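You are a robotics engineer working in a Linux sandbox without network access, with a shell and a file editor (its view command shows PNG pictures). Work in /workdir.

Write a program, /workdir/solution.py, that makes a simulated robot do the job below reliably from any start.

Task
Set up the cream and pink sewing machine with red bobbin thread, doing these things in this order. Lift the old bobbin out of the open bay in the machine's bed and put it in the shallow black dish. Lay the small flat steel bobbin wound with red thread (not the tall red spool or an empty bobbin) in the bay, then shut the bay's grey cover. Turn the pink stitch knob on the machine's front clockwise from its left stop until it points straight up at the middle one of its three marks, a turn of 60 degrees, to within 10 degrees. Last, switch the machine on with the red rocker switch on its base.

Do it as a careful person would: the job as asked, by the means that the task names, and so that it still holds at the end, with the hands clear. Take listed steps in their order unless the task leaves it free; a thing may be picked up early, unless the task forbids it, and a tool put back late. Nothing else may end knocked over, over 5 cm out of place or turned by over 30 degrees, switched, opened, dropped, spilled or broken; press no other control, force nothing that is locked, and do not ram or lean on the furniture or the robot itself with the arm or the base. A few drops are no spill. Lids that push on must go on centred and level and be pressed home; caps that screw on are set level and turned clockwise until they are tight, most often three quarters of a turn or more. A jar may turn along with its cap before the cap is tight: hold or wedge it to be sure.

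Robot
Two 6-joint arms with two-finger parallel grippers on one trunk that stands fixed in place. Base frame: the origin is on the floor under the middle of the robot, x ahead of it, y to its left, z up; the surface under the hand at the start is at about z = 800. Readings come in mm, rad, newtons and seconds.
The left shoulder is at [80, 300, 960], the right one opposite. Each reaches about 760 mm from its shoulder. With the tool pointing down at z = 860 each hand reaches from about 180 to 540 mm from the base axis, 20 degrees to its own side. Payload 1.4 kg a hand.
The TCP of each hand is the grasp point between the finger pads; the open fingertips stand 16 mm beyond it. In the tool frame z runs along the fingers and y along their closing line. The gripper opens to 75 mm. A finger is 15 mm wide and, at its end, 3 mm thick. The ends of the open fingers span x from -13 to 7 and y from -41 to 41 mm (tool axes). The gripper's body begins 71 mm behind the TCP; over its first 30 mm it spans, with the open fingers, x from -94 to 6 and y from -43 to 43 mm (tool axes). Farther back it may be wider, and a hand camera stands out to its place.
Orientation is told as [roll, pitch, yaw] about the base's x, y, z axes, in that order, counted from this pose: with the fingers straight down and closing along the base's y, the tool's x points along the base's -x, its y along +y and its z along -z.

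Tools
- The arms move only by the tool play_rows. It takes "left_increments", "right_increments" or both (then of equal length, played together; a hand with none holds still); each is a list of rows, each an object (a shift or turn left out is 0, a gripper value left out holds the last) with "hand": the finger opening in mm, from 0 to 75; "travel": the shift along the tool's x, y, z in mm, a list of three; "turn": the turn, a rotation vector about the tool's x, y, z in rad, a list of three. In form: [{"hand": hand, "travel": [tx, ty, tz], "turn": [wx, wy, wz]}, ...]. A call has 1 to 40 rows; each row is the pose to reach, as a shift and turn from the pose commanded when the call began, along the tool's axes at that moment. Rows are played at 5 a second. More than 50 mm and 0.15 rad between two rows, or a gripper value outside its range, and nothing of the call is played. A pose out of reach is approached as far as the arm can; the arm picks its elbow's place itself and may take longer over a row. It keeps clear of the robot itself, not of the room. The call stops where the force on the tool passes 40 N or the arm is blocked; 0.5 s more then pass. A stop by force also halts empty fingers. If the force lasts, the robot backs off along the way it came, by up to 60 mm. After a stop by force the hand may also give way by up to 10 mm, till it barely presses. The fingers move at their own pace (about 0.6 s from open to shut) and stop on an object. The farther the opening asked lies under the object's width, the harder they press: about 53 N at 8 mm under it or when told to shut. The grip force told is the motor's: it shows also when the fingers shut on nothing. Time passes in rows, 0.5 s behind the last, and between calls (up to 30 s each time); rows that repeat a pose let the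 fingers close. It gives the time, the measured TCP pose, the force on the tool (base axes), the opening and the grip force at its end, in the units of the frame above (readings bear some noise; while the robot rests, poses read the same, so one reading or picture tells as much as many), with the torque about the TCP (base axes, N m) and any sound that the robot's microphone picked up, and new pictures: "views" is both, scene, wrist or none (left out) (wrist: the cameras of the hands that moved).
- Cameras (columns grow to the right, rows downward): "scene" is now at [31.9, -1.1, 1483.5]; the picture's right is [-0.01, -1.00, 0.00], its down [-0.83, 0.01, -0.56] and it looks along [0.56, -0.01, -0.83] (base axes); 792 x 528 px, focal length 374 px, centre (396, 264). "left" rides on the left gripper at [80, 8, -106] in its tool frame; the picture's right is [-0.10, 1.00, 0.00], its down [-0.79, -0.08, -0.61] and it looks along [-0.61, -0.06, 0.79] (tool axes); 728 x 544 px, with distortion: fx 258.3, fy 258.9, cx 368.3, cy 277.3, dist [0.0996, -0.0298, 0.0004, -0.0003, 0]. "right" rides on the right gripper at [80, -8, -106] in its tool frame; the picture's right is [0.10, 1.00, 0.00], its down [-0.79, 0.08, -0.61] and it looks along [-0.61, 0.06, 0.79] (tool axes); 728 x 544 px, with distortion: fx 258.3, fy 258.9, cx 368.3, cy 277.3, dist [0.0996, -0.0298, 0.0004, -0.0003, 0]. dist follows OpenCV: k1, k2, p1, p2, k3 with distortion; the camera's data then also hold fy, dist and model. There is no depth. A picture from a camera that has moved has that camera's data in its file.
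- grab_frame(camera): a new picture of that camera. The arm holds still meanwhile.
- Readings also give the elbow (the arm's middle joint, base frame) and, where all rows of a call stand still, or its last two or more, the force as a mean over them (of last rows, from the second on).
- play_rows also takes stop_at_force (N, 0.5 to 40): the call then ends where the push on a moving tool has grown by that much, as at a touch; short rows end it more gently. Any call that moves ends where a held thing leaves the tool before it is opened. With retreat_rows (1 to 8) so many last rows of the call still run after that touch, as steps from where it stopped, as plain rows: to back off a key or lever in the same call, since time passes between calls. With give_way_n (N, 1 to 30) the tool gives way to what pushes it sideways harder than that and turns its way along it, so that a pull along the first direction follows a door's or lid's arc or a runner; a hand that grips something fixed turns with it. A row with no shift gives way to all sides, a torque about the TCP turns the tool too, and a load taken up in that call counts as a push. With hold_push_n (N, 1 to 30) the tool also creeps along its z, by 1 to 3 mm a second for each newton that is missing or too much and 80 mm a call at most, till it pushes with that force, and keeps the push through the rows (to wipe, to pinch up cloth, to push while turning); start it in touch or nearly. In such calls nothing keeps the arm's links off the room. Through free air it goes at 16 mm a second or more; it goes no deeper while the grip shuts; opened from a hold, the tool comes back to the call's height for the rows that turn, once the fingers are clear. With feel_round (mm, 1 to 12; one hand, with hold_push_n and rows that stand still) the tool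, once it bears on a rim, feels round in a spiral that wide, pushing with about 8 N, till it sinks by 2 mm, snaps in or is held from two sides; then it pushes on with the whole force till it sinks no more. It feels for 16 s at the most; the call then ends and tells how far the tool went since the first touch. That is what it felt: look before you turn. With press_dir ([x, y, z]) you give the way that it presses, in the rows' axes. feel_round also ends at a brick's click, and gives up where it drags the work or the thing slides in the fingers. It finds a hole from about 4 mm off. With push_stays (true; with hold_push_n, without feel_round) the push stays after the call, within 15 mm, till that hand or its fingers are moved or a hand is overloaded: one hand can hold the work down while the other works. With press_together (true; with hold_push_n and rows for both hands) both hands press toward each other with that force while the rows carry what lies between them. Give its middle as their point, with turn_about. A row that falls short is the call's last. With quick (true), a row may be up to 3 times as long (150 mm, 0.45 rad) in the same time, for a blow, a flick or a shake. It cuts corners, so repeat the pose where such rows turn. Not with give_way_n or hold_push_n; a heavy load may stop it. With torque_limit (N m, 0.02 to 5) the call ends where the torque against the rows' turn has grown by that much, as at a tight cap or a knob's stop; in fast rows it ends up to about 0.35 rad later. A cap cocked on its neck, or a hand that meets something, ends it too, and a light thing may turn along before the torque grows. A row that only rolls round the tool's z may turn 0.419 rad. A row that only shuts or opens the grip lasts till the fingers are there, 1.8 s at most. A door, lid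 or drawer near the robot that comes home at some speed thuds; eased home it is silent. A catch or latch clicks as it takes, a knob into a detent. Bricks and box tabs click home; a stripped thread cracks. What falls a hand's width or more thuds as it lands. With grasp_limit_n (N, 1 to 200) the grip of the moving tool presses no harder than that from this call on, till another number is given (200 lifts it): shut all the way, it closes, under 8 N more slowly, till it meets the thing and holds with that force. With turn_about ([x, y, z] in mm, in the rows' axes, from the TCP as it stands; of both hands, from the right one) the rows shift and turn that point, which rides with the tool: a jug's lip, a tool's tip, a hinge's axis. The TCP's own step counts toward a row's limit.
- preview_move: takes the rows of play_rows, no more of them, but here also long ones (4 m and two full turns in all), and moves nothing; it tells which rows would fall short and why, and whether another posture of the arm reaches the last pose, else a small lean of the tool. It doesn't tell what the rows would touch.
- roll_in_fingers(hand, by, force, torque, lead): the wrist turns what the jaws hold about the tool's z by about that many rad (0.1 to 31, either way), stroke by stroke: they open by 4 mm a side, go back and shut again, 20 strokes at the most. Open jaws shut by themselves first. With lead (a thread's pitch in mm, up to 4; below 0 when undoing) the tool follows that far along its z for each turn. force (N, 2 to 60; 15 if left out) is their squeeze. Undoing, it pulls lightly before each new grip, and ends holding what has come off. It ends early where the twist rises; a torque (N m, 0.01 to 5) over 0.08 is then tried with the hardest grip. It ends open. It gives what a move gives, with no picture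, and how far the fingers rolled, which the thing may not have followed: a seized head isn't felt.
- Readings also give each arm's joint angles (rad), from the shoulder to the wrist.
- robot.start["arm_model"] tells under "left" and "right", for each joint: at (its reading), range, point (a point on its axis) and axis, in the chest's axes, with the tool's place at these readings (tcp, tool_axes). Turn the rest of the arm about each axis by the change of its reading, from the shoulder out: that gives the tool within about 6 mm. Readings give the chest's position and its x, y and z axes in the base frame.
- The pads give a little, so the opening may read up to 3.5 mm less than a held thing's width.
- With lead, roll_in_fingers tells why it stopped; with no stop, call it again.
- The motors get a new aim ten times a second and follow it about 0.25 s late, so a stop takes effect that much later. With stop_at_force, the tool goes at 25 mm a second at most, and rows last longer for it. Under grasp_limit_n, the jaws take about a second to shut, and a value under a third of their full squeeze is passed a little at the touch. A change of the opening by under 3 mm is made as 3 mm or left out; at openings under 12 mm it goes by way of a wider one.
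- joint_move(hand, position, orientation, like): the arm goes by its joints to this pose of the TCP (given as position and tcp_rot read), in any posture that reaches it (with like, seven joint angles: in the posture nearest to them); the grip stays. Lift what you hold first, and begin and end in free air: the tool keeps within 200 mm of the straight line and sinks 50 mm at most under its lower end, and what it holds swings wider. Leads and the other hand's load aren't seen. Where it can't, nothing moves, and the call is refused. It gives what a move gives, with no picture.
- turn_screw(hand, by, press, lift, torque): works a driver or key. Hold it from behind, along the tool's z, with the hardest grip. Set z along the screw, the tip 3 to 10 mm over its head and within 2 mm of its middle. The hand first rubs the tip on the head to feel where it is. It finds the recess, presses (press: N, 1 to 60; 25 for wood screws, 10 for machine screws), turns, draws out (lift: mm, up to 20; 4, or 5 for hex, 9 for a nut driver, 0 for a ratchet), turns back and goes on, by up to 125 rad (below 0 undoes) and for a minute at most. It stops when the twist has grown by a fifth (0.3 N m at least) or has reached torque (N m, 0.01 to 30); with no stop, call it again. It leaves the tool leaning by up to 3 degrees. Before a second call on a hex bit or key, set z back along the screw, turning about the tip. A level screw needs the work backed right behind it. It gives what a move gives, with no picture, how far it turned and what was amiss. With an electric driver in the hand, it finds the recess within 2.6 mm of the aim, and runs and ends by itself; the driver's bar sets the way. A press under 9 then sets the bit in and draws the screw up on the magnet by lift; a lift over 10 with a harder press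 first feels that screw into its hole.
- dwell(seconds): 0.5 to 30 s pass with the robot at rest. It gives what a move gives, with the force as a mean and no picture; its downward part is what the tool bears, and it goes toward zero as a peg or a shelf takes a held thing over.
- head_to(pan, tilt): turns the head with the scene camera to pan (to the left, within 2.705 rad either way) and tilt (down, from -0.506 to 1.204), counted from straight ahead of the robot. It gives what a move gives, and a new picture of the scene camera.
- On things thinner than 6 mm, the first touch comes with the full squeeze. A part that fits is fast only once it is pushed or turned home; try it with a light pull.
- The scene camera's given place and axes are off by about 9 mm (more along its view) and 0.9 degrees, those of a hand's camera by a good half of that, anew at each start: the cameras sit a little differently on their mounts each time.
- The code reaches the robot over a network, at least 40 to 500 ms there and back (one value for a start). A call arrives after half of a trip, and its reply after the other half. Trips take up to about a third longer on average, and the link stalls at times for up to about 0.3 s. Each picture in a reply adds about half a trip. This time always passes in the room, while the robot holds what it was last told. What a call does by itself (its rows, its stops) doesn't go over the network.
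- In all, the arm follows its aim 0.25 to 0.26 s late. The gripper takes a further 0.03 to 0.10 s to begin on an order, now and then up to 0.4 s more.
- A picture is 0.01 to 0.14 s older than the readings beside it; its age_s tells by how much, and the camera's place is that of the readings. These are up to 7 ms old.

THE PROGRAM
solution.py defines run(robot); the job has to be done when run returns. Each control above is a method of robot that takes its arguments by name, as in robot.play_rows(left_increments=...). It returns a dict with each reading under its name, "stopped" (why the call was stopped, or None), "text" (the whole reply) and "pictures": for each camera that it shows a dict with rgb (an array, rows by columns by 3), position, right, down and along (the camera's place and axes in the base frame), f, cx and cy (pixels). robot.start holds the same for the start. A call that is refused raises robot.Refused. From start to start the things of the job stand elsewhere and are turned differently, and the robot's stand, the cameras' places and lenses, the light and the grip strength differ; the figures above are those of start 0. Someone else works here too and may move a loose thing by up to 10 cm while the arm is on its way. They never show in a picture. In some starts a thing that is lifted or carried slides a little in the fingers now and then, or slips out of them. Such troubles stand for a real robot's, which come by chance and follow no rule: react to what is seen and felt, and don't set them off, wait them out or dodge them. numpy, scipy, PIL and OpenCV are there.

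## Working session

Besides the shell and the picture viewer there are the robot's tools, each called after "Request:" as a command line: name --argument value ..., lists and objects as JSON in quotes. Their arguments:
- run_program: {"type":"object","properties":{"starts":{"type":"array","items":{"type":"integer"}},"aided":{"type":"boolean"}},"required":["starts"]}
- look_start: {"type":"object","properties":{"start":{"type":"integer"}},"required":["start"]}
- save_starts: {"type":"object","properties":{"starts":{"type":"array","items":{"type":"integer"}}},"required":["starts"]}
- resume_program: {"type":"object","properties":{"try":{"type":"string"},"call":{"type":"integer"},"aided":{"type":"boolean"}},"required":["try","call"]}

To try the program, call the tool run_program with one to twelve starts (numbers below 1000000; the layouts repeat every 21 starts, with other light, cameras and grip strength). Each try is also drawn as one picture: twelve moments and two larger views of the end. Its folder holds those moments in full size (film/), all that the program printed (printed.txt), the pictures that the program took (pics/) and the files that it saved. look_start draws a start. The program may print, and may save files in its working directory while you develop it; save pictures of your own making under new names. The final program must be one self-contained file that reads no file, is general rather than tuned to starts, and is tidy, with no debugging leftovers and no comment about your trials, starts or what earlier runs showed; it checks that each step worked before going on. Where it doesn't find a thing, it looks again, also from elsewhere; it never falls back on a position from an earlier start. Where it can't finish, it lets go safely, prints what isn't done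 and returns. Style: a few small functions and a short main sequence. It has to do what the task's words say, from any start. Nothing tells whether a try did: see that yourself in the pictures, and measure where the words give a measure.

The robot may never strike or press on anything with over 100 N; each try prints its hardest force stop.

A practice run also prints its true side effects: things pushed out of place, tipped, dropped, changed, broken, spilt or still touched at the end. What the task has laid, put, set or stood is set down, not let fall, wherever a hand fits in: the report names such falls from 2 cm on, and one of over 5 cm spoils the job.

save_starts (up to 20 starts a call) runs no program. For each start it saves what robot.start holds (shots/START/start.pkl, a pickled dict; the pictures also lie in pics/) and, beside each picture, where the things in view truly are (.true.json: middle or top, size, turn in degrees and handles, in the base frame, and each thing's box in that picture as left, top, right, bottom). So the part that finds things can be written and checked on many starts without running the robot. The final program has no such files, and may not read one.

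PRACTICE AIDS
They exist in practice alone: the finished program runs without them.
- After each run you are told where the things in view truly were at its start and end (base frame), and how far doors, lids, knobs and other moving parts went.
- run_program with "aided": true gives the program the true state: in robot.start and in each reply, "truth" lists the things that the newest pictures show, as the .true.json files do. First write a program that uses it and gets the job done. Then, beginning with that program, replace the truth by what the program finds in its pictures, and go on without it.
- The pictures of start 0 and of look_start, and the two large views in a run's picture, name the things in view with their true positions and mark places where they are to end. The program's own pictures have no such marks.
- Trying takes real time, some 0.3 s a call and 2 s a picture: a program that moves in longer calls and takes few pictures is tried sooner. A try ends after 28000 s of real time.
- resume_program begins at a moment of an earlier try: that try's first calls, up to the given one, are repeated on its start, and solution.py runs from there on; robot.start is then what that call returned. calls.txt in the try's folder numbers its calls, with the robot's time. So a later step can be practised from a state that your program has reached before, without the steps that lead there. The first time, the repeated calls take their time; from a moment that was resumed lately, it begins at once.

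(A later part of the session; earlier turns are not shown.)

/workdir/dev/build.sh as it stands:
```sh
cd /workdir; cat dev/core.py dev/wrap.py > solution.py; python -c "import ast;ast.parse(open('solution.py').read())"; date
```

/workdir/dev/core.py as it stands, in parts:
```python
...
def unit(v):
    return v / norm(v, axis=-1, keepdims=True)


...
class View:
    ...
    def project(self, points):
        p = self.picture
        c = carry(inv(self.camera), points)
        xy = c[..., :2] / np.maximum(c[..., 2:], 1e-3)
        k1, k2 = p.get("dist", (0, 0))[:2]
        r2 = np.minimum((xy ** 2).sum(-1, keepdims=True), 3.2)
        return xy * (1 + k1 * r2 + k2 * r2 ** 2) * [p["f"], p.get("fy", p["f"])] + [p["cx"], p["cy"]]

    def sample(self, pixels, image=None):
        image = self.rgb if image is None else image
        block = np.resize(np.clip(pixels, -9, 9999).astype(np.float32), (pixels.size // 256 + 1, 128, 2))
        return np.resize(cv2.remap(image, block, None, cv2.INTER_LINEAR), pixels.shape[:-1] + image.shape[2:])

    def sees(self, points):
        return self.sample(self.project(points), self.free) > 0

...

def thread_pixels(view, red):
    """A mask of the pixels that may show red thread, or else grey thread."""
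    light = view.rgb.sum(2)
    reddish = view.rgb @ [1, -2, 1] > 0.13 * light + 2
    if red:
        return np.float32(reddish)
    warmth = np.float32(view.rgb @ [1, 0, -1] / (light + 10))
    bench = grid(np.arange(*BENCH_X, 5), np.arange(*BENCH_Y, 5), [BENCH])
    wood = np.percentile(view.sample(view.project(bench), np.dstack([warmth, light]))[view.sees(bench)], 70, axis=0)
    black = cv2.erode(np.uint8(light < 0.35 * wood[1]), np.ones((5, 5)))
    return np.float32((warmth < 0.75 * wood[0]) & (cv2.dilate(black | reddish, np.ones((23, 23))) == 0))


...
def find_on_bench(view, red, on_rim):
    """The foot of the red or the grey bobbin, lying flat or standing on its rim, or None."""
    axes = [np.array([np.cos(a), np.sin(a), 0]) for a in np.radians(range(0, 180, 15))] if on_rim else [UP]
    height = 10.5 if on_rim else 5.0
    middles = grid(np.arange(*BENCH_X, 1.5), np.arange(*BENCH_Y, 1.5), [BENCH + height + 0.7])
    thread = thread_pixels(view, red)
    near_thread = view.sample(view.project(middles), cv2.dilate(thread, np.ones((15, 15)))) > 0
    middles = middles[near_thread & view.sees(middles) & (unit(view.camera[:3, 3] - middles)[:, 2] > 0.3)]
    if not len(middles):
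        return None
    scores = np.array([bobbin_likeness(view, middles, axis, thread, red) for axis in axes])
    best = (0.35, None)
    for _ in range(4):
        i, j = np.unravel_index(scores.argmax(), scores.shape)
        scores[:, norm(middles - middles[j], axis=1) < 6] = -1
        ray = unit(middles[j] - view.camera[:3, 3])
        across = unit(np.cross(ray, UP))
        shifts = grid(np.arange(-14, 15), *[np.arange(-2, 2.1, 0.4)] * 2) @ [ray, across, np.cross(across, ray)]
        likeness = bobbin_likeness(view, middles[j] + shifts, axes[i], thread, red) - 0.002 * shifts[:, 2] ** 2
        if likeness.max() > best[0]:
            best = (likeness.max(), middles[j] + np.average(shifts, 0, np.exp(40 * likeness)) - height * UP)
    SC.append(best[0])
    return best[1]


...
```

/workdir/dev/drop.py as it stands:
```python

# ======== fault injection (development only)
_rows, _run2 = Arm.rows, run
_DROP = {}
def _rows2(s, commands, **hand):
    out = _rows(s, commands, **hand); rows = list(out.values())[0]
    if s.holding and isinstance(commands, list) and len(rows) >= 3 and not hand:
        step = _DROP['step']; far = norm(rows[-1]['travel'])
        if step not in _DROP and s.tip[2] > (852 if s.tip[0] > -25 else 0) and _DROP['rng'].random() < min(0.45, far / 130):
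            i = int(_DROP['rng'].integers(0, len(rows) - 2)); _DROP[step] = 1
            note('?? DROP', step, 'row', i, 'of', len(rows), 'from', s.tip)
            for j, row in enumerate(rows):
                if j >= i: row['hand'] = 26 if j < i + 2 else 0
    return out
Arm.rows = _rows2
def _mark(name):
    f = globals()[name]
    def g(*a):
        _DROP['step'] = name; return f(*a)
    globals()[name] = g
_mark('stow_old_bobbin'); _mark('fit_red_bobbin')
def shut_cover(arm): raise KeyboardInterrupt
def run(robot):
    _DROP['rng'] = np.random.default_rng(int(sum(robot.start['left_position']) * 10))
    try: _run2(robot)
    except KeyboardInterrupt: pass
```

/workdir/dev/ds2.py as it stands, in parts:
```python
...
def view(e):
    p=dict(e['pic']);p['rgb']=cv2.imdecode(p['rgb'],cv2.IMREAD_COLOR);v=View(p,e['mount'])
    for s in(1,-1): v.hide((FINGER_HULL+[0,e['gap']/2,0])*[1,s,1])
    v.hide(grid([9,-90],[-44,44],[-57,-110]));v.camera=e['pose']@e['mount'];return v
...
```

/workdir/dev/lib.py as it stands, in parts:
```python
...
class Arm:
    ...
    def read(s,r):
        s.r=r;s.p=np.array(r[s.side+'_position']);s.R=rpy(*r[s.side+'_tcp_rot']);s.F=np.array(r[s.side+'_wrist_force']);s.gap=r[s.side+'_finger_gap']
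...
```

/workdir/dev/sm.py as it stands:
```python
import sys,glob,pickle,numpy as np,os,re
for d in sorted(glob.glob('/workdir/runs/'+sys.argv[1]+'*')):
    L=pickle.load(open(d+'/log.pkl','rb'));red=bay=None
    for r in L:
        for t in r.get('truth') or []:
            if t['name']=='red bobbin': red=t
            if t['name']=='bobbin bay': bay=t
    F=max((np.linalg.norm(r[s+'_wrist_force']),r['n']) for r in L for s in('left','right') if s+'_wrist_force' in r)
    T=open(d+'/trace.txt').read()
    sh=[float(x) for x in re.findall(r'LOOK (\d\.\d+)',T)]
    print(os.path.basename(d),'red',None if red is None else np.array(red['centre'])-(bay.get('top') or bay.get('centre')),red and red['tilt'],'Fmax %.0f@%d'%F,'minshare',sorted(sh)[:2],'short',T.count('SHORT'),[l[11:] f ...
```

```bash
cd /workdir/dev; grep -n "def find_on_bench" -A32 core_v5.py; cat fb.py | head -80; cat t25.py
```

```text
313:def find_on_bench(view, red):
314-    """The foot of the red or the plain bobbin on the bench or in the dish, or None."""
315-    feet = grid(np.arange(*BENCH_X, 2), np.arange(*BENCH_Y, 2), [BENCH + 1])
316-    feet = feet[view.sees(feet) & (unit(view.camera[:3, 3] - feet)[:, 2] > 0.33)]
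317-    if not len(feet):
318-        return None
319-    best = feet[bobbin_likeness(view, feet, red).argmax()]
320-    ray = unit(best - view.camera[:3, 3])
321-    across = unit(np.cross(ray, UP))
322-    shifts = grid(np.arange(-12, 13), *[np.arange(-2, 2.1, 0.4)] * 2)
323-    feet = best + shifts @ [ray, across, np.cross(across, ray)]
324-    likeness = bobbin_likeness(view, feet, red) - 0.002 * (feet[:, 2] - BENCH - 1) ** 2
325-    SC.append(likeness.max())
326-    return np.average(feet, 0, np.exp(40 * likeness)) if likeness.max() > (0.3 if red else 0.47) else None
327-
328-
329-def find_in_bay(view):
330-    """The foot of the bobbin that lies flat in the bay, or None. Its steel top mirrors the
331-    room and so is greener than the grey bay."""
332-    feet = BAY + grid(np.arange(-11, 11.1, 0.5), np.arange(-16, 16.1, 0.5), [0])
333-    inside, rim, outside = (on_bobbins(view, feet, grid(np.arange(-34, 315, 22.5), [radius], [10.8]))
334-                            for radius in (7.5, 10.4, 13))
335-    green = cv2.GaussianBlur(np.float32(view.rgb @ [-1, 2, -1] / (view.rgb.sum(2) + 10)), None, 1)
336-    contrast = view.sample(view.project(inside[0]), green) - view.sample(view.project(outside[0]), green)
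337-    likeness = 0.6 * all_of(*np.split(np.clip(contrast / 0.06, -1, 1), 4, 1)) + 0.4 * view.edginess(*rim).mean(1)
338-    SC.append(likeness.max())
339-    return feet[likeness.argmax()] if likeness.max() > 0.36 else None
340-
341-
342-def cover_axes(angle):
343-    """From the hinge to the tab, along the hinge, and out of the cover's top."""
344-    return Rotation.from_euler("y", angle, degrees=True).apply(np.diag([-1.0, 1.0, 1.0]))
345-
from core import *
def on_bobbins(view, middles, marks, axis=UP):
    """Points on bobbins, given by angle from the near side, radius and distance along the axis
    toward the camera; and the way round the bobbin at each."""
    angle, radius, height = marks.T[:, :, None]
    to_eye = view.camera[:3, 3] - middles[:, None]
    axis = axis * np.sign(to_eye @ axis + 1e-9)[..., None]
    side = unit(np.cross(axis, to_eye))
    outward = np.cross(side, axis) * np.cos(np.radians(angle)) + side * np.sin(np.radians(angle))
    return middles[:, None] + outward * radius + axis * height, np.cross(axis, outward)

def thread_colour(view, red):
    """A mask of the pixels that may show red thread, or else grey thread."""
    light = view.rgb.sum(2)
    reddish = view.rgb @ [1, -2, 1] > 0.13 * light + 2
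    warmth = np.float32(view.rgb @ [1, 0, -1] / (light + 10))
    bench = grid(np.arange(*BENCH_X, 5), np.arange(*BENCH_Y, 5), [BENCH])
    wood_warmth, wood_light = (np.percentile(view.sample(view.project(bench), image)[view.sees(bench)], 70) for image in (warmth, light))
    other = cv2.dilate(np.uint8(reddish) | cv2.erode(np.uint8(light < 0.35 * wood_light), np.ones((5, 5))), np.ones((11, 11)))
    return np.float32(reddish if red else (other == 0) & (warmth < 0.75 * wood_warmth))

def bobbin_likeness(view, middles, axis, thread, red):
    far, near, bottom = (view.edginess(*on_bobbins(view, middles, grid(angles, [radius], [height]), axis))
                         for angles, radius, height in [(np.linspace(68, 292, 12), 10.5, 5.5),
                                                        (range(-50, 51, 20), 10, 4.5), (range(-70, 71, 20), 8.5, -4.7)])
    band = view.sample(view.project(on_bobbins(view, middles, grid([-30, 0, 30], [8.5], [-3.7, -2.2, -.7, 1.3]), axis)[0]), thread)
    band = band.reshape(len(middles), 3, -1).mean(1).max(1)
    above = view.sample(view.project(middles + 24 * UP), thread) * red
    parts = [*np.split(far, 3, 1), near, bottom] if axis[2] else [*np.split(near, 2, 1), *np.split(bottom, 2, 1)]
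    return all_of(*parts) * (1 if axis[2] else W) + (0 if axis[2] else (1 - W) * far.mean(1)) - np.maximum(1 - band, above) ** 2
W=0.7;K=4
def find_on_bench(view, red, on_rim=False):
    axes = [np.array([np.cos(a), np.sin(a), 0]) for a in np.radians(range(0, 180, 15))] if on_rim else [UP]
    height = 10.5 if on_rim else 5.7
    middles = grid(np.arange(*BENCH_X, 1.5), np.arange(*BENCH_Y, 1.5), [BENCH + height])
    middles = middles[view.sees(middles) & (unit(view.camera[:3, 3] - middles)[:, 2] > 0.3)]
    if not len(middles): return None,-1
    thread = thread_colour(view, red)
    middles = middles[view.sample(view.project(middles), cv2.dilate(thread, np.ones((15, 15)))) > 0]
    middles = middles[view.sample(view.project(middles), cv2.dilate(thread, np.ones((15, 15)))) > 0] if len(middles) else middles
    if not len(middles): return None,-1
    scores = np.array([bobbin_likeness(view, middles, axis, thread, red) for axis in axes])
    best=(-1,None)
    for k in range(K):
        i, j = np.unravel_index(scores.argmax(), scores.shape)
        scores[:, norm(middles - middles[j], axis=1) < 6] = -1
        ray = unit(middles[j] - view.camera[:3, 3]); across = unit(np.cross(ray, UP))
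        near = middles[j] + grid(np.arange(-14, 15), *[np.arange(-2, 2.1, 0.4)] * 2) @ [ray, across, np.cross(across, ray)]
        likeness = bobbin_likeness(view, near, axes[i], thread, red) - 0.002 * (near[:, 2] - middles[j, 2]) ** 2
        best = max(best, (likeness.max(), np.average(near, 0, np.exp(40 * likeness))), key=lambda b: b[0])
    return best[1], best[0]
from ds2 import *
import core
R=[]
for e in get():
    if 6<e['gap']<23: continue
    v=view(e);d=e['st']['d'];inn=[k for k in 'rf' if k in e['st'] and e['st'][k][0][2]<817 and (abs(e['st'][k][0][:2]-d[:2])<[50,65]).all()]
    r=find_in_dish(v);n=SC.pop();f=find_dish(v)
    vis=[k for k in inn if v.sees(e['st'][k][0]+grid([-8,8],[-8,8],[0])).all()]
    R.append((e['run'][1:3]+e['run'][-2:],e['n'],bool(inn),bool(vis),int(n),r is not None,f is not None,norm(v.camera[:2,3]-d[:2]-[-140,0])<45))
print('empty',len([r for r in R if not r[2]]),sorted([(r[4],r[0],r[1],r[6]) for r in R if not r[2]])[::-1][:10])
print('full, over the dish',sorted([(r[4],r[0],r[1],r[5]) for r in R if r[3] and r[7]])[:10])
print('full, visible',len([r for r in R if r[3]]),sum(r[5] for r in R if r[3]))
print([(r[1],r[3],r[4],r[5]) for r in R if r[0]=='1547' and r[2]][:14])
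```

```bash
cd /workdir/dev; python - <<'E'
s=open('core.py').read()
old=s[s.index('def thread_pixels'):s.index('def bobbin_likeness')]
new='''def thread_pixels(view, red, bench):
    """A mask of the pixels that may show red thread, or else grey thread against this bench."""
    light = view.rgb.sum(2)
    reddish = view.rgb @ [1, -2, 1] > 0.13 * light + 2
    if red:
        return np.float32(reddish)
    warmth = np.float32(view.rgb @ [1, 0, -1] / (light + 10))
    wood = np.percentile(view.sample(view.project(bench), np.dstack([warmth, light])), 70, axis=0)
    black = cv2.erode(np.uint8(light < 0.35 * wood[1]), np.ones((5, 5)))
    return np.float32((warmth < 0.75 * wood[0]) & (cv2.dilate(black | reddish, np.ones((23, 23))) == 0))


'''
s=s.replace(old,new)
old=s[s.index('    thread = thread_pixels(view, red)\n'):s.index('    scores = np.array([bobbin_likeness')]
new='''    middles = middles[view.sees(middles) & (unit(view.camera[:3, 3] - middles)[:, 2] > 0.3)]
    if len(middles):
        thread = thread_pixels(view, red, middles)
        middles = middles[view.sample(view.project(middles), cv2.dilate(thread, np.ones((15, 15)))) > 0]
    if not len(middles):
        return None
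'''
s=s.replace(old,new)
open('core.py','w').write(s)
E
sh build.sh
```

```text
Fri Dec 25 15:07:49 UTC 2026
```

Request:
run_program --starts '[64,71,83]' --aided true

```text
start 64: the program ran to its end; ended at 275 s after 179 calls; force stops 0; side effects: none; picture: runs/017_start64/film.png
truly, at the start (base frame, mm): fitted bobbin middle [590.0, 90.0, 849.0], turned 90.0 degrees; coin dish top [390.0, -80.0, 804.0], turned 90.0 degrees; red bobbin middle [451.0, 51.0, 806.0], turned 179.0 degrees; bobbin bay top [590.0, 90.0, 843.0], turned -90.0 degrees; bobbin cover middle [619.0, 90.0, 896.0], turned to 100.0 degrees (shut 0.0, open 100.0); stitch dial middle [613.0, -60.0, 990.0], turned to 0.0 degrees (shut 0.0, open 120.0); sewing machine power switch middle [562.0, -90.0, 829.0], turned to -12.0 degrees (shut -12.0, open 12.0); worn knee panel middle [402.0, 253.0, 801.0], its own corners [[461.0, 171.0, 801.0], [481.0, 308.0, 801.0], [346.0, 332.0, 801.0], [326.0, 196.0, 801.0]], 100% lying open; denim pocket middle [411.0, 432.0, 801.0], its own corners [[485.0, 374.0, 801.0], [468.0, 501.0, 801.0], [340.0, 489.0, 801.0], [358.0, 362.0, 801.0]], 100% lying open; pin cushion middle [391.0, -451.0, 819.0]; empty bobbin middle [565.0, -310.0, 806.0], turned -90.0 degrees; empty bobbin middle [565.0, -350.0, 806.0], turned -90.0 degrees; red thread spool middle [555.0, -190.0, 827.0], turned -90.0 degrees; sewing bench upper left drawer middle [465.0, -355.0, 689.0], slid to 0.0 (shut 0.0, open 328.0); sewing bench upper far left drawer middle [465.0, 235.0, 689.0], slid to 0.0 (shut 0.0, open 328.0); coin dish middle [390.0, -80.0, 807.0], turned 90.0 degrees
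truly, at the end (base frame, mm): fitted bobbin middle [391.0, -81.0, 810.0], turned 88.0 degrees; coin dish top [390.0, -80.0, 804.0], turned 90.0 degrees; bobbin bay top [590.0, 90.0, 843.0], turned -90.0 degrees; bobbin cover middle [578.0, 90.0, 863.0], turned to -0.0 degrees (shut 0.0, open 100.0); stitch dial middle [613.0, -60.0, 990.0], turned to 59.5 degrees (shut 0.0, open 120.0); sewing machine power switch middle [562.0, -90.0, 831.0], turned to 12.0 degrees (shut -12.0, open 12.0); worn knee panel middle [402.0, 253.0, 801.0], its own corners [[461.0, 171.0, 801.0], [481.0, 308.0, 801.0], [346.0, 332.0, 801.0], [326.0, 196.0, 801.0]], 100% lying open; denim pocket middle [411.0, 432.0, 801.0], its own corners [[485.0, 374.0, 801.0], [468.0, 501.0, 801.0], [340.0, 489.0, 801.0], [358.0, 362.0, 801.0]], 100% lying open; red thread spool middle [555.0, -190.0, 827.0], turned -90.0 degrees; coin dish middle [390.0, -80.0, 807.0], turned 90.0 degrees; empty bobbin middle [565.0, -310.0, 806.0], turned -90.0 degrees; presser foot lever middle [622.0, 242.0, 999.0], turned to 0.7 degrees (shut 0.0, open 50.0); pin cushion middle [391.0, -451.0, 819.0]; empty bobbin middle [565.0, -350.0, 806.0], turned -90.0 degrees; sewing machine sew key middle [627.0, 192.0, 990.0], slid to -0.0 (shut 0.0, open 3.0); sewing bench upper far left drawer middle [465.0, 235.0, 689.0], slid to 0.0 (shut 0.0, open 328.0)
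truly, parts that move: bobbin cover turns from 0 (shut) to 100 (open) degrees: 100 at the start, -0 to 100 on the way, -0 at the end; stitch dial turns from 0 (shut) to 120 (open) degrees: 0 at the start, 0 to 59.5 on the way, 59.5 at the end; sewing machine power switch turns from -12 (shut) to 12 (open) degrees: -12 at the start, -12 to 12 on the way, 12 at the end; sewing bench upper left drawer slides from 0 (shut) to 328 (open) mm: 0 at the start, 0 to 0 on the way, 0 at the end; sewing bench upper far left drawer slides from 0 (shut) to 328 (open) mm: 0 at the start, 0 to 0 on the way, 0 at the end; presser foot lever turns from 0 (shut) to 50 (open) degrees: 0.2 at the start, 0.2 to 0.7 on the way, 0.7 at the end; sewing machine sew key slides from 0 (shut) to 3 (open) mm: -0 at the start, -0 to -0 on the way, -0 at the end; sewing machine needle bar slides from 0 (shut) to 12 (open) mm: -0 at the start, -0 to -0 on the way, -0 at the end

start 71: the program ran to its end; ended at 237 s after 174 calls; force stops 0; side effects: none; picture: runs/017_start71/film.png
truly, at the start (base frame, mm): fitted bobbin middle [590.0, 190.0, 849.0], turned 90.0 degrees; coin dish top [390.0, 20.0, 804.0], turned 90.0 degrees; red bobbin middle [361.0, 221.0, 806.0], turned 114.0 degrees; bobbin bay top [590.0, 190.0, 843.0], turned -90.0 degrees; bobbin cover middle [619.0, 190.0, 896.0], turned to 100.0 degrees (shut 0.0, open 100.0); stitch dial middle [613.0, 40.0, 990.0], turned to 0.0 degrees (shut 0.0, open 120.0); sewing machine power switch middle [562.0, 10.0, 829.0], turned to -12.0 degrees (shut -12.0, open 12.0); pin cushion middle [391.0, -351.0, 819.0]; worn knee panel middle [402.0, 353.0, 801.0], its own corners [[461.0, 271.0, 801.0], [481.0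, 408.0, 801.0], [346.0, 432.0, 801.0], [326.0, 296.0, 801.0]], 100% lying open; empty bobbin middle [565.0, -250.0, 806.0], turned -90.0 degrees; stock ribbon reel middle [495.0, -450.0, 812.0], turned -90.0 degrees; empty bobbin middle [565.0, -210.0, 806.0], turned -90.0 degrees; sewing bench upper left drawer middle [465.0, -255.0, 689.0], slid to 0.0 (shut 0.0, open 328.0); sewing bench upper far left drawer middle [465.0, 335.0, 689.0], slid to 0.0 (shut 0.0, open 328.0); sewing machine sew key middle [627.0, 292.0, 990.0], slid to -0.0 (shut 0.0, open 3.0); denim pocket middle [411.0, 532.0, 801.0], its own corners [[485.0, 474.0, 801.0], [468.0, 601.0, 801.0], [340.0, 589.0, 801.0], [358.0, 462.0, 801.0]], 100% lying open
truly, at the end (base frame, mm): fitted bobbin middle [388.0, 19.0, 810.0], turned 89.0 degrees; coin dish top [390.0, 20.0, 804.0], turned 90.0 degrees; bobbin bay top [590.0, 190.0, 843.0], turned -90.0 degrees; bobbin cover middle [578.0, 190.0, 863.0], turned to -0.0 degrees (shut 0.0, open 100.0); stitch dial middle [613.0, 40.0, 990.0], turned to 58.2 degrees (shut 0.0, open 120.0); sewing machine power switch middle [562.0, 10.0, 831.0], turned to 12.0 degrees (shut -12.0, open 12.0); denim pocket middle [411.0, 532.0, 801.0], its own corners [[485.0, 474.0, 801.0], [468.0, 601.0, 801.0], [340.0, 589.0, 801.0], [358.0, 462.0, 801.0]], 100% lying open; worn knee panel middle [402.0, 353.0, 801.0], its own corners [[461.0, 271.0, 801.0], [481.0, 408.0, 801.0], [346.0, 432.0, 801.0], [326.0, 296.0, 801.0]], 100% lying open; red thread spool middle [555.0, -90.0, 827.0], turned -90.0 degrees; coin dish middle [390.0, 20.0, 807.0], turned 90.0 degrees; empty bobbin middle [565.0, -210.0, 806.0], turned -90.0 degrees; pin cushion middle [391.0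, -351.0, 819.0]; presser foot lever middle [622.0, 342.0, 999.0], turned to 0.7 degrees (shut 0.0, open 50.0); empty bobbin middle [565.0, -250.0, 806.0], turned -90.0 degrees; sewing machine sew key middle [627.0, 292.0, 990.0], slid to -0.0 (shut 0.0, open 3.0); sewing bench upper far left drawer middle [465.0, 335.0, 689.0], slid to 0.0 (shut 0.0, open 328.0)
truly, parts that move: bobbin cover turns from 0 (shut) to 100 (open) degrees: 100 at the start, -0 to 100 on the way, -0 at the end; stitch dial turns from 0 (shut) to 120 (open) degrees: 0 at the start, 0 to 58.2 on the way, 58.2 at the end; sewing machine power switch turns from -12 (shut) to 12 (open) degrees: -12 at the start, -12 to 12 on the way, 12 at the end; sewing bench upper left drawer slides from 0 (shut) to 328 (open) mm: 0 at the start, 0 to 0 on the way, 0 at the end; sewing bench upper far left drawer slides from 0 (shut) to 328 (open) mm: 0 at the start, 0 to 0 on the way, 0 at the end; sewing machine sew key slides from 0 (shut) to 3 (open) mm: -0 at the start, -0 to -0 on the way, -0 at the end; presser foot lever turns from 0 (shut) to 50 (open) degrees: 0.2 at the start, 0.2 to 0.7 on the way, 0.7 at the end; sewing machine needle bar slides from 0 (shut) to 12 (open) mm: -0 at the start, -0 to -0 on the way, -0 at the end

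start 83: the program ran to its end; ended at 295 s after 194 calls; force stops 0; side effects: none; picture: runs/017_start83/film.png
truly, at the start (base frame, mm): fitted bobbin middle [640.0, 40.0, 849.0], turned 90.0 degrees; coin dish top [440.0, -130.0, 804.0], turned 90.0 degrees; red bobbin middle [487.0, 1.0, 806.0], turned 62.0 degrees; bobbin bay top [640.0, 40.0, 843.0], turned -90.0 degrees; bobbin cover middle [669.0, 40.0, 896.0], turned to 100.0 degrees (shut 0.0, open 100.0); stitch dial middle [663.0, -110.0, 990.0], turned to 0.0 degrees (shut 0.0, open 120.0); sewing machine power switch middle [612.0, -140.0, 829.0], turned to -12.0 degrees (shut -12.0, open 12.0); denim pocket middle [461.0, 382.0, 801.0], its own corners [[535.0, 324.0, 801.0], [518.0, 451.0, 801.0], [390.0, 439.0, 801.0], [408.0, 312.0, 801.0]], 100% lying open; worn knee panel middle [452.0, 203.0, 801.0], its own corners [[511.0, 121.0, 801.0], [531.0, 258.0, 801.0], [396.0, 282.0, 801.0], [376.0, 146.0, 801.0]], 100% lying open; coin dish middle [440.0, -130.0, 807.0], turned 90.0 degrees; pin cushion middle [441.0, -501.0, 819.0]; red thread spool middle [605.0, -240.0, 827.0], turned -90.0 degrees; empty bobbin middle [615.0, -360.0, 806.0], turned -90.0 degrees; sewing bench upper left drawer middle [515.0, -405.0, 689.0], slid to 0.0 (shut 0.0, open 328.0); sewing bench upper far left drawer middle [515.0, 185.0, 689.0], slid to 0.0 (shut 0.0, open 328.0); presser foot lever middle [672.0, 192.0, 1000.0], turned to 0.2 degrees (shut 0.0, open 50.0)
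truly, at the end (base frame, mm): fitted bobbin middle [442.0, -133.0, 810.0], turned 70.0 degrees; coin dish top [440.0, -130.0, 804.0], turned 90.0 degrees; bobbin bay top [640.0, 40.0, 843.0], turned -90.0 degrees; bobbin cover middle [628.0, 40.0, 863.0], turned to -0.0 degrees (shut 0.0, open 100.0); stitch dial middle [663.0, -110.0, 990.0], turned to 59.6 degrees (shut 0.0, open 120.0); sewing machine power switch middle [612.0, -140.0, 831.0], turned to 12.0 degrees (shut -12.0, open 12.0); worn knee panel middle [452.0, 203.0, 801.0], its own corners [[511.0, 121.0, 801.0], [531.0, 258.0, 801.0], [396.0, 282.0, 801.0], [376.0, 146.0, 801.0]], 100% lying open; denim pocket middle [461.0, 382.0, 801.0], its own corners [[535.0, 324.0, 801.0], [518.0, 451.0, 801.0], [390.0, 439.0, 801.0], [408.0, 312.0, 801.0]], 100% lying open; red thread spool middle [605.0, -240.0, 827.0], turned -90.0 degrees; coin dish middle [440.0, -130.0, 807.0], turned 90.0 degrees; empty bobbin middle [615.0, -360.0, 806.0], turned -90.0 degrees; presser foot lever middle [672.0, 192.0, 999.0], turned to 0.8 degrees (shut 0.0, open 50.0); pin cushion middle [441.0, -501.0, 819.0]; empty bobbin middle [615.0, -400.0, 806.0], turned -90.0 degrees; sewing machine sew key middle [677.0, 142.0, 990.0], slid to -0.0 (shut 0.0, open 3.0); sewing bench upper far left drawer middle [515.0, 185.0, 689.0], slid to 0.0 (shut 0.0, open 328.0)
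truly, parts that move: bobbin cover turns from 0 (shut) to 100 (open) degrees: 100 at the start, -0 to 100 on the way, -0 at the end; stitch dial turns from 0 (shut) to 120 (open) degrees: 0 at the start, 0 to 59.6 on the way, 59.6 at the end; sewing machine power switch turns from -12 (shut) to 12 (open) degrees: -12 at the start, -12 to 12 on the way, 12 at the end; sewing bench upper left drawer slides from 0 (shut) to 328 (open) mm: 0 at the start, 0 to 0 on the way, 0 at the end; sewing bench upper far left drawer slides from 0 (shut) to 328 (open) mm: 0 at the start, 0 to 0 on the way, 0 at the end; presser foot lever turns from 0 (shut) to 50 (open) degrees: 0.2 at the start, 0.2 to 0.8 on the way, 0.8 at the end; sewing machine sew key slides from 0 (shut) to 3 (open) mm: -0 at the start, -0 to -0 on the way, -0 at the end; sewing machine needle bar slides from 0 (shut) to 12 (open) mm: -0 at the start, -0 to -0 on the way, -0 at the end
```

```bash
cd /workdir; python dev/sm.py 017; cat runs/017_start83/trace.txt | cut -c1-170; cd dev; cat core.py wrap.py drop.py > ../solution.py
```

```text
017_start64 red [2. 1. 6.] 0 Fmax 11@32 minshare [0.67, 0.7] short 0 []
017_start71 red [-3.  1.  6.] 0 Fmax 11@164 minshare [0.68, 0.69] short 0 []
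017_start83 red [1. 1. 6.] 0 Fmax 12@13 minshare [0.73, 0.76] short 0 []
1 r 3.0 tip [339.6 -430.4 929.8] lag [0 0 0] F [2 -1 1] g 75.0
3 l 7.3 tip [340.7 329.7 930.5] lag [-1 0 -1] F [2 0 0] g 75.0
> fit_machine [634.7 55.9 0. 0. 0. 0. ] 0.88
> find_dish [-201.5 -172.5 804. ]
== stow_old_bobbin
> pose_over [0. 0. 843.] att [-47. 0.]
10 l 16.7 tip [-101.2 1.5 945.9] lag [1 -2 -3] F [-4 3 -2] g 34.4
11 l LOOK 0.92 tip [-109.1 19.7 943.4] moved [-7.9 18.2 -2.4] fit[640, 40, 849]t0 red[487, 1, 806]t0 cover=100.0 dial=0.0
12 l 20.2 tip [-31.9 -1.5 946.6] lag [2 1 -4] F [-7 3 -3] g 34.4
13 l LOOK 0.73 tip [-32.6 -4.7 945.6] moved [-0.7 -3.3 -1.1] fit[640, 40, 849]t0 red[487, 1, 806]t0 cover=100.0 dial=0.0
> find_in_bay [0. 0.5 843. ] 0.82
> pose_over [1. 0.5 844.5] att [-50. 0.]
19 l 25.4 tip [-43.4 1.7 886.4] lag [-1 -1 6] F [6 -3 0] g 34.4
20 l LOOK 0.84 tip [-42.1 4.6 884.5] moved [1.3 2.9 -1.9] fit[640, 40, 849]t0 red[487, 1, 806]t0 cover=100.0 dial=0.0
21 l 28.9 tip [-1.4 -2.2 890.2] lag [2 1 -4] F [-7 4 -1] g 34.4
22 l LOOK 0.87 tip [-2.8 -5.2 891.2] moved [-1.4 -3. 1.1] fit[640, 40, 849]t0 red[487, 1, 806]t0 cover=100.0 dial=0.0
23 l 31.7 tip [0.4 1.5 874.3] lag [2 1 -3] F [-6 5 -1] g 34.4
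24 l LOOK 0.84 tip [0.8 1.7 873.9] moved [0.4 0.2 -0.3] fit[640, 40, 849]t0 red[487, 1, 806]t0 cover=100.0 dial=0.0
25 l 34.4 tip [3.9 -0.5 874.3] lag [0 1 -10] F [-2 1 1] g 34.4
26 l 35.9 tip [-0.2 0.6 859.6] lag [1 1 -7] F [0 0 2] g 34.4
27 l 37.4 tip [0.3 0.8 855.9] lag [1 1 -7] F [-3 2 1] g 34.4
28 l 38.8 tip [3.1 -0.1 854.1] lag [-1 1 -10] F [0 0 2] g 34.4
29 l 40.3 tip [1. 0.3 843.3] lag [-1 2 -9] F [1 0 2] g 34.4
30 l 42.6 tip [0.4 0. 842.2] lag [0 2 -8] F [0 1 2] g 19.6
31 l 44.1 tip [0.3 0. 842.5] lag [0 2 -2] F [-5 4 0] g 19.6
32 l 45.6 tip [-3.2 2.6 843.9] lag [3 0 8] F [-3 2 -2] g 19.6
33 l 47.0 tip [-0.3 1.4 854. ] lag [3 -1 14] F [0 0 -3] g 19.6
34 l 48.5 tip [1.3 -0.5 867.3] lag [2 -1 13] F [0 0 -2] g 19.6
35 l 50.0 tip [-0.1 0.3 870.8] lag [3 -1 14] F [-2 1 -3] g 19.6
36 l 51.5 tip [1.6 -0.7 881.2] lag [2 0 11] F [-1 1 -2] g 19.6
37 l 53.6 tip [-68.3 -0.5 885.7] lag [0 -1 7] F [6 -3 1] g 19.6
> pose_over [-201.5 -172.5 804. ] att [-38. -20.]
40 l 58.2 tip [-198.7 -169.6 853.4] lag [-3 -3 -4] F [-4 6 0] g 19.6
41 l LOOK 0.99 tip [-202. -167.6 850.3] moved [-3.3 2. -3.1] fit[439, -128, 859]t12 red[487, 1, 806]t0 cover=100.0 dial=0.0
> find_dish [-201.5 -172.5 804. ]
42 l 61.0 tip [-204. -172.4 834.9] lag [0 -3 -3] F [-4 5 0] g 19.6
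43 l LOOK 0.98 tip [-205.5 -172.5 835.4] moved [-1.5 -0. 0.5] fit[437, -133, 843]t13 red[487, 1, 806]t0 cover=100.0 dial=0.0
> find_dish [-200. -172.5 804. ]
44 l 63.7 tip [-200.4 -176.4 832.7] lag [0 1 -8] F [-3 3 1] g 19.6
45 l 65.2 tip [-201.4 -174.1 821.2] lag [1 3 -9] F [0 0 2] g 19.6
46 l 66.7 tip [-200.5 -172.9 813.3] lag [2 3 -8] F [-1 2 2] g 19.6
47 l 68.2 tip [-200.2 -172.7 804. ] lag [2 3 -6] F [1 -1 0] g 19.6
48 l 69.7 tip [-200. -172.5 803.8] lag [2 3 -6] F [-2 1 0] g 32.6
49 l 71.3 tip [-202.4 -169. 824.2] lag [4 0 11] F [0 0 -2] g 32.6
50 l 73.2 tip [-198.6 -172.3 878.3] lag [3 0 11] F [1 0 -2] g 32.6
51 l LOOK 0.97 tip [-200.5 -174. 877.8] moved [-1.9 -1.7 -0.5] fit[442, -133, 810]t0 red[487, 1, 806]t0 cover=100.0 dial=0.0
> find_in_dish [-197.8 -172.9 807. ] 59.00
== fit_red_bobbin
> pose_over [0. 0. 843.] att [-50. 0.]
57 l 80.0 tip [-101.9 -3.4 935.6] lag [2 4 8] F [4 -4 1] g 32.6
58 l LOOK 0.93 tip [-97.1 -1.7 940.8] moved [4.8 1.7 5.2] fit[442, -133, 810]t0 red[487, 1, 806]t0 cover=100.0 dial=0.0
59 l 83.4 tip [-30.7 -0.7 947.4] lag [1 1 -5] F [-7 4 -1] g 32.6
60 l LOOK 0.84 tip [-30.5 -0.9 948.3] moved [0.2 -0.2 0.9] fit[442, -133, 810]t0 red[487, 1, 806]t0 cover=100.0 dial=0.0
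> find_in_bay None 0.14
61 l 86.6 tip [-30.7 -1.5 948.7] lag [1 1 -5] F [1 -1 1] g 44.6
62 l 89.7 tip [-188.3 1.4 895.9] lag [-2 -1 4] F [4 -2 0] g 44.6
63 l LOOK 0.91 tip [-186. 4.6 895.5] moved [2.4 3.2 -0.4] fit[442, -133, 810]t0 red[487, 1, 806]t0 cover=100.0 dial=0.0
> find_on_bench [-151.7 -39.6 799.1] 0.84
> pose_over [-151.7 -39.6 799.1] att [-38. 0.]
65 l 93.6 tip [-151.2 -39. 867.8] lag [0 -1 -4] F [-4 4 0] g 44.6
66 l LOOK 0.84 tip [-150.4 -38.7 868.5] moved [0.7 0.3 0.7] fit[442, -133, 810]t0 red[487, 1, 806]t0 cover=100.0 dial=0.0
> find_on_bench [-152.2 -38.9 800.1] 0.57
67 l 96.7 tip [-150.5 -40.1 835.2] lag [-2 0 -7] F [1 1 2] g 44.6
68 l LOOK 0.87 tip [-150.8 -40.1 835.2] moved [-0.3 0.1 0.1] fit[442, -133, 810]t0 red[487, 1, 806]t0 cover=100.0 dial=0.0
> find_on_bench [-150.9 -39.4 800. ] 0.71
69 l 99.6 tip [-150.5 -40.1 830.4] lag [-2 1 -8] F [1 0 2] g 44.6
70 l 101.1 tip [-150.7 -39.6 824. ] lag [-3 1 -7] F [0 0 2] g 44.6
71 l 102.6 tip [-151.9 -39.3 817.9] lag [-1 1 -6] F [0 -1 2] g 44.6
72 l 104.0 tip [-151. -40. 814.2] lag [-1 2 -7] F [0 0 2] g 44.6
73 l 105.5 tip [-151.3 -39.9 808.3] lag [-1 2 -8] F [0 0 1] g 44.6
74 l 107.0 tip [-149.8 -39.6 801.7] lag [-2 2 -7] F [1 -1 2] g 44.6
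75 l 110.1 tip [-148. -39.8 801.7] lag [-4 3 -7] F [1 -1 1] g 18.4
76 l 112.1 tip [-157.1 -36.6 842.2] lag [1 -3 10] F [0 1 -1] g 18.4
> pose_over [0. 0. 843.] att [-47. 0.]
81 l 115.9 tip [-73.7 -0.7 870.2] lag [4 1 -2] F [-6 3 -1] g 18.4
> pose_over [2.5 0. 844.5] att [-47. 0.]
86 l 119.1 tip [-44.4 -1.9 897.2] lag [2 2 -5] F [-7 3 -1] g 18.4
87 l LOOK 0.87 tip [-46.6 -4.8 895.1] moved [-2.3 -2.9 -2.1] fit[442, -133, 810]t0 red[590, 35, 901]t9 cover=100.0 dial=0.0
88 l 122.3 tip [1.9 1.3 881.1] lag [2 1 -5] F [-7 4 -1] g 18.4
89 l LOOK 0.86 tip [2.6 1.3 880.3] moved [0.7 -0.1 -0.8] fit[442, -133, 810]t0 red[638, 41, 886]t8 cover=100.0 dial=0.0
90 l 125.1 tip [2.8 0.7 874.6] lag [2 0 -6] F [-4 3 0] g 18.4
91 l LOOK 0.83 tip [2.9 1.2 874.5] moved [0.1 0.5 -0.1] fit[442, -133, 810]t0 red[639, 41, 881]t7 cover=100.0 dial=0.0
92 l 128.0 tip [5.1 -1. 872.8] lag [0 1 -10] F [1 0 2] g 18.4
93 l 129.5 tip [1.4 0.1 858. ] lag [0 1 -5] F [4 -2 2] g 18.4
94 l 130.9 tip [2.5 1. 852.2] lag [0 0 -1] F [3 -2 0] g 18.4
95 l 132.4 tip [2.8 0.3 850. ] lag [0 -1 0] F [4 -3 1] g 18.4
96 l 133.9 tip [2.8 0.2 846.2] lag [0 -1 -2] F [4 -2 1] g 18.4
97 l 135.4 tip [2.6 -0.1 846.1] lag [0 -1 -2] F [0 0 0] g 33.2
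98 l 136.8 tip [1.4 0.4 845.6] lag [1 -1 4] F [-3 2 -1] g 33.2
99 l 138.3 tip [3.8 -0.4 858.2] lag [0 -1 2] F [2 -2 0] g 33.2
100 l 139.8 tip [2. -0.1 857.3] lag [0 -1 7] F [0 0 -2] g 33.2
101 l 141.2 tip [1.3 0.4 866.5] lag [1 -1 8] F [-3 1 -3] g 33.2
102 l 142.7 tip [2.2 0.8 869. ] lag [2 -2 12] F [-2 0 -2] g 33.2
103 l 144.2 tip [4.2 -0.9 881. ] lag [0 -1 9] F [1 0 -2] g 33.2
104 l 146.3 tip [-69.5 -0.7 882.5] lag [0 -1 7] F [6 -3 0] g 33.2
> pose_over [0. 0. 843.] att [-50. 0.]
110 l 150.2 tip [-32.6 -3. 946.8] lag [3 3 -4] F [-6 3 -2] g 33.2
111 l LOOK 0.83 tip [-33.4 -3.6 948.7] moved [-0.8 -0.5 1.9] fit[442, -133, 810]t0 red[641, 41, 849]t0 cover=100.0 dial=0.0
> find_in_bay [0. 1.5 843. ] 0.87
== shut_cover
112 l 153.0 tip [-48.4 0.9 937.3] lag [-2 -1 8] F [8 -4 1] g 50.2
113 l LOOK 0.77 tip [-47.5 3.4 936. ] moved [0.9 2.5 -1.3] fit[442, -133, 810]t0 red[641, 41, 849]t0 cover=100.0 dial=0.0
> cover_angle 100 0.38
114 l 156.5 tip [1.3 -2.1 918. ] lag [0 2 -10] F [2 -1 3] g 34.2
115 l LOOK 0.83 tip [-0.2 -2.8 919.6] moved [-1.5 -0.7 1.6] fit[442, -133, 810]t0 red[641, 41, 849]t0 cover=100.0 dial=0.0
116 l 159.2 tip [11.1 -0.2 900.2] lag [2 2 -2] F [-6 3 -1] g 34.2
117 l 160.7 tip [13.8 1.3 904.6] lag [2 1 2] F [-5 2 -1] g 34.2
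118 l 162.2 tip [15.1 0.2 907.5] lag [1 1 2] F [-2 1 -1] g 34.2
119 l LOOK 0.78 tip [14.8 -1.3 906.3] moved [-0.2 -1.5 -1.2] fit[442, -133, 810]t0 red[641, 41, 849]t0 cover=100.0 dial=0.0
120 l 165.1 tip [14.8 -1.5 906.4] lag [1 1 2] F [-2 0 0] g 68.2
121 l 166.5 tip [20.3 -1.6 918. ] lag [1 2 -8] F [-5 2 0] g 68.2
122 l 168.0 tip [25.1 1.7 903.9] lag [1 1 -4] F [-5 2 0] g 68.2
123 l 169.5 tip [31. -1.4 910.7] lag [1 2 -6] F [-5 2 -1] g 68.2
124 l 170.9 tip [34.8 -0. 906.7] lag [2 2 -5] F [-7 4 0] g 68.2
125 l 174.2 tip [35.3 0.2 906.3] lag [1 2 -4] F [-4 2 0] g 39.8
126 l 175.7 tip [34.3 -1.4 906.9] lag [-4 3 -2] F [7 -4 0] g 39.8
127 l 177.1 tip [22.1 -1.1 907.8] lag [-5 4 -1] F [8 -4 0] g 39.8
128 l 178.6 tip [13.5 -1.6 906.9] lag [-6 6 0] F [6 -3 0] g 39.8
129 l 180.0 tip [6.1 -0.4 905.1] lag [-6 6 1] F [8 -4 1] g 39.8
130 l 181.5 tip [0.5 -2.1 903.5] lag [-7 8 0] F [8 -5 0] g 39.8
131 l 183.0 tip [-5.4 -1.6 900.6] lag [-8 10 -2] F [8 -6 -1] g 39.8
132 l 184.4 tip [-15.6 0.4 892.2] lag [-6 9 -1] F [7 -5 0] g 39.8
133 l 185.9 tip [-17.7 -0.4 890.2] lag [-6 9 -3] F [6 -4 1] g 39.8
134 l 187.4 tip [-20.9 -0.1 885.7] lag [-7 10 -7] F [6 -3 0] g 39.8
135 l 188.8 tip [-20.8 -0.7 885.6] lag [0 0 0] F [1 0 -1] g 39.8
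136 l 190.3 tip [-20.8 -0.5 885.6] lag [0 0 0] F [1 -2 -1] g 67.8
137 l 192.0 tip [-55.5 0.8 888.6] lag [0 -1 7] F [4 -2 -1] g 67.8
138 l 193.6 tip [-56.1 2.5 923.9] lag [0 -2 10] F [0 0 -2] g 67.8
139 l 195.5 tip [-9.4 -0.4 928.3] lag [2 0 -4] F [-5 2 0] g 0.0
140 l 197.0 tip [-8.7 -0.6 923.1] lag [2 1 -6] F [-6 3 -1] g 0.0
141 l 198.4 tip [-6.5 -0.7 919.7] lag [1 2 -10] F [1 0 2] g 0.0
142 l 199.9 tip [-8.3 -0.3 905.9] lag [1 2 -8] F [0 0 1] g 0.0
143 l 201.4 tip [-8.5 0.1 902.4] lag [1 2 -9] F [0 0 2] g 0.0
144 l 202.9 tip [-7.1 -0.1 897.4] lag [1 2 -11] F [0 -2 1] g 0.0
145 l 204.4 tip [-8.5 0.6 887.9] lag [1 1 -10] F [0 0 2] g 0.0
146 l 205.8 tip [-8. -0.1 881.9] lag [1 2 -10] F [-2 0 1] g 0.0
147 l 207.4 tip [-7. -0.8 876. ] lag [0 2 -11] F [1 -1 2] g 0.0
148 l 208.8 tip [-7.8 -0.2 868.7] lag [0 2 -11] F [0 0 2] g 0.0
149 l 210.3 tip [-7.9 -0.1 862.5] lag [0 2 -12] F [0 0 3] g 0.0 heard: thud
150 l 211.9 tip [-5.1 -1.6 862. ] lag [-3 4 -18] F [2 0 4] g 0.0
151 l 213.9 tip [-9.9 -0.2 894.3] lag [2 0 13] F [0 0 -2] g 0.0
152 l 215.8 tip [-50.3 1.8 936.3] lag [0 -2 9] F [-2 1 -2] g 50.0
153 l LOOK 0.76 tip [-48.4 4.2 935.4] moved [1.8 2.4 -0.9] fit[442, -133, 810]t0 red[641, 41, 849]t0 cover=-0.0 dial=0.0
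> cover_angle 0 0.46
154 l 218.9 tip [-69.9 3.4 938.3] lag [0 -1 6] F [6 -2 2] g 50.0
155 l 223.2 tip [-197.9 247.5 950. ] lag [-2 2 0] F [4 -2 0] g 50.0
== turn_knob
156 r 228.0 tip [-132.4 -201.3 980.4] lag [2 1 0] F [-3 -1 -1] g 30.4
157 r LOOK 0.96 tip [-136.8 -193.5 966.6] moved [-4.4 7.8 -13.8] fit[442, -133, 810]t0 red[641, 41, 849]t0 cover=-0.0 dial=0.0
158 r 232.1 tip [-36.9 -152.3 983.2] lag [2 2 0] F [-3 -2 1] g 56.2
159 r LOOK 0.91 tip [-37.4 -149.6 978.3] moved [-0.6 2.7 -4.9] fit[442, -133, 810]t0 red[641, 41, 849]t0 cover=-0.0 dial=0.0
> knob_angle -57
160 r 237.0 tip [-12.1 -158.2 989. ] lag [0 3 -3] F [-4 -3 0] g 30.4
161 r LOOK 0.81 tip [-10.3 -137.7 993.2] moved [1.8 20.5 4.2] fit[442, -133, 810]t0 red[641, 41, 849]t0 cover=-0.0 dial=0.0
162 r 240.0 tip [-4.3 -152.1 986. ] lag [2 -1 -3] F [-3 -2 2] g 30.4
163 r 241.5 tip [-1.5 -156.9 986.3] lag [2 0 -3] F [-4 0 1] g 30.4
164 r LOOK 0.87 tip [-2.7 -153.5 986.4] moved [-1.2 3.4 0. ] fit[442, -133, 810]t0 red[641, 41, 849]t0 cover=-0.0 dial=0.0
165 r 244.2 tip [-2.4 -155. 986.5] lag [2 -1 -3] F [-4 -2 2] g 30.4
166 r 245.7 tip [2.8 -157.3 989.4] lag [3 1 -6] F [-3 -1 1] g 30.4
167 r 247.2 tip [8.9 -155.4 985.1] lag [3 0 -5] F [-4 -2 0] g 30.4
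168 r 248.7 tip [14.9 -156. 986.9] lag [2 1 -5] F [-4 -2 1] g 30.4
169 r 251.5 tip [15. -156.2 986. ] lag [1 1 -4] F [-4 -2 0] g 6.8
170 r 255.2 tip [16.1 -143.6 1004.5] lag [-2 0 -7] F [1 1 1] g 6.8 heard: click
171 r 256.7 tip [14.8 -143.2 1000.7] lag [-1 0 -3] F [1 2 0] g 55.8
172 r 258.1 tip [11.5 -143.6 992.9] lag [-2 0 4] F [2 2 -1] g 55.8
173 r 259.6 tip [6. -143.5 997.9] lag [-2 0 7] F [5 2 -1] g 55.8
174 r 261.1 tip [1.2 -142.7 1001.3] lag [-2 0 6] F [4 1 -1] g 55.8
175 r 262.6 tip [-3.3 -143.5 999.7] lag [-2 0 7] F [4 2 -1] g 55.8
176 r 264.4 tip [-32.3 -150.3 978.3] lag [-3 0 4] F [4 1 -2] g 55.8
177 r LOOK 0.90 tip [-34.4 -160.3 955.9] moved [-2.1 -9.9 -22.5] fit[442, -133, 810]t0 red[641, 41, 849]t0 cover=-0.0 dial=59.6
> knob_angle 2
== switch_on
178 r 268.9 tip [-104.1 -180.7 888.7] lag [2 0 -2] F [-5 -2 -1] g 0.0
179 r LOOK 0.97 tip [-99.2 -181.7 893.1] moved [5. -0.9 4.4] fit[442, -133, 810]t0 red[641, 41, 849]t0 cover=-0.0 dial=59.6
180 r 272.2 tip [-69.6 -181.2 831.3] lag [2 1 -5] F [-3 -1 1] g 0.0
181 r LOOK 0.84 tip [-69.3 -181.1 830.6] moved [0.2 0.1 -0.8] fit[442, -133, 810]t0 red[641, 41, 849]t0 cover=-0.0 dial=59.6
182 r 275.0 tip [-55.2 -178.3 828.2] lag [0 -1 -6] F [-4 -2 0] g 0.0
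183 r 276.5 tip [-55.4 -180. 827.3] lag [-1 -1 -6] F [-3 -1 1] g 0.0
184 r LOOK 0.85 tip [-55. -179.8 827.3] moved [0.4 0.2 -0. ] fit[442, -133, 810]t0 red[641, 41, 849]t0 cover=-0.0 dial=59.6
185 r 279.2 tip [-53.2 -180.2 825.2] lag [1 -2 -5] F [-5 -2 -1] g 0.0
186 r 280.7 tip [-46.1 -179.4 827.4] lag [0 -3 -6] F [-4 -1 0] g 0.0
187 r 282.1 tip [-45. -181.6 825.3] lag [4 -2 -1] F [-6 -2 0] g 0.0
188 r 283.6 tip [-44.7 -181.6 825.5] lag [7 -1 3] F [-4 0 0] g 0.0
189 r 285.1 tip [-44.7 -181.5 825.8] lag [11 0 7] F [-4 -2 -1] g 0.0
190 r 286.5 tip [-41.5 -180.8 828.6] lag [11 1 8] F [-3 0 0] g 0.0 heard: click
191 r 288.4 tip [-73.7 -180.3 830.1] lag [0 0 5] F [5 2 -1] g 0.0
192 r 291.1 tip [-131.2 -274.9 895.9] lag [-1 -1 1] F [3 1 0] g 0.0
193 r LOOK 0.93 tip [-132.6 -273.8 896. ] moved [-1.3 1.2 0.1] fit[442, -133, 810]t0 red[641, 41, 849]t0 cover=-0.0 dial=59.6
> display_lit True 1.00
194 r 294.9 tip [-195.7 -329.4 950.9] lag [-4 -1 -1] F [3 2 0] g 0.0
```

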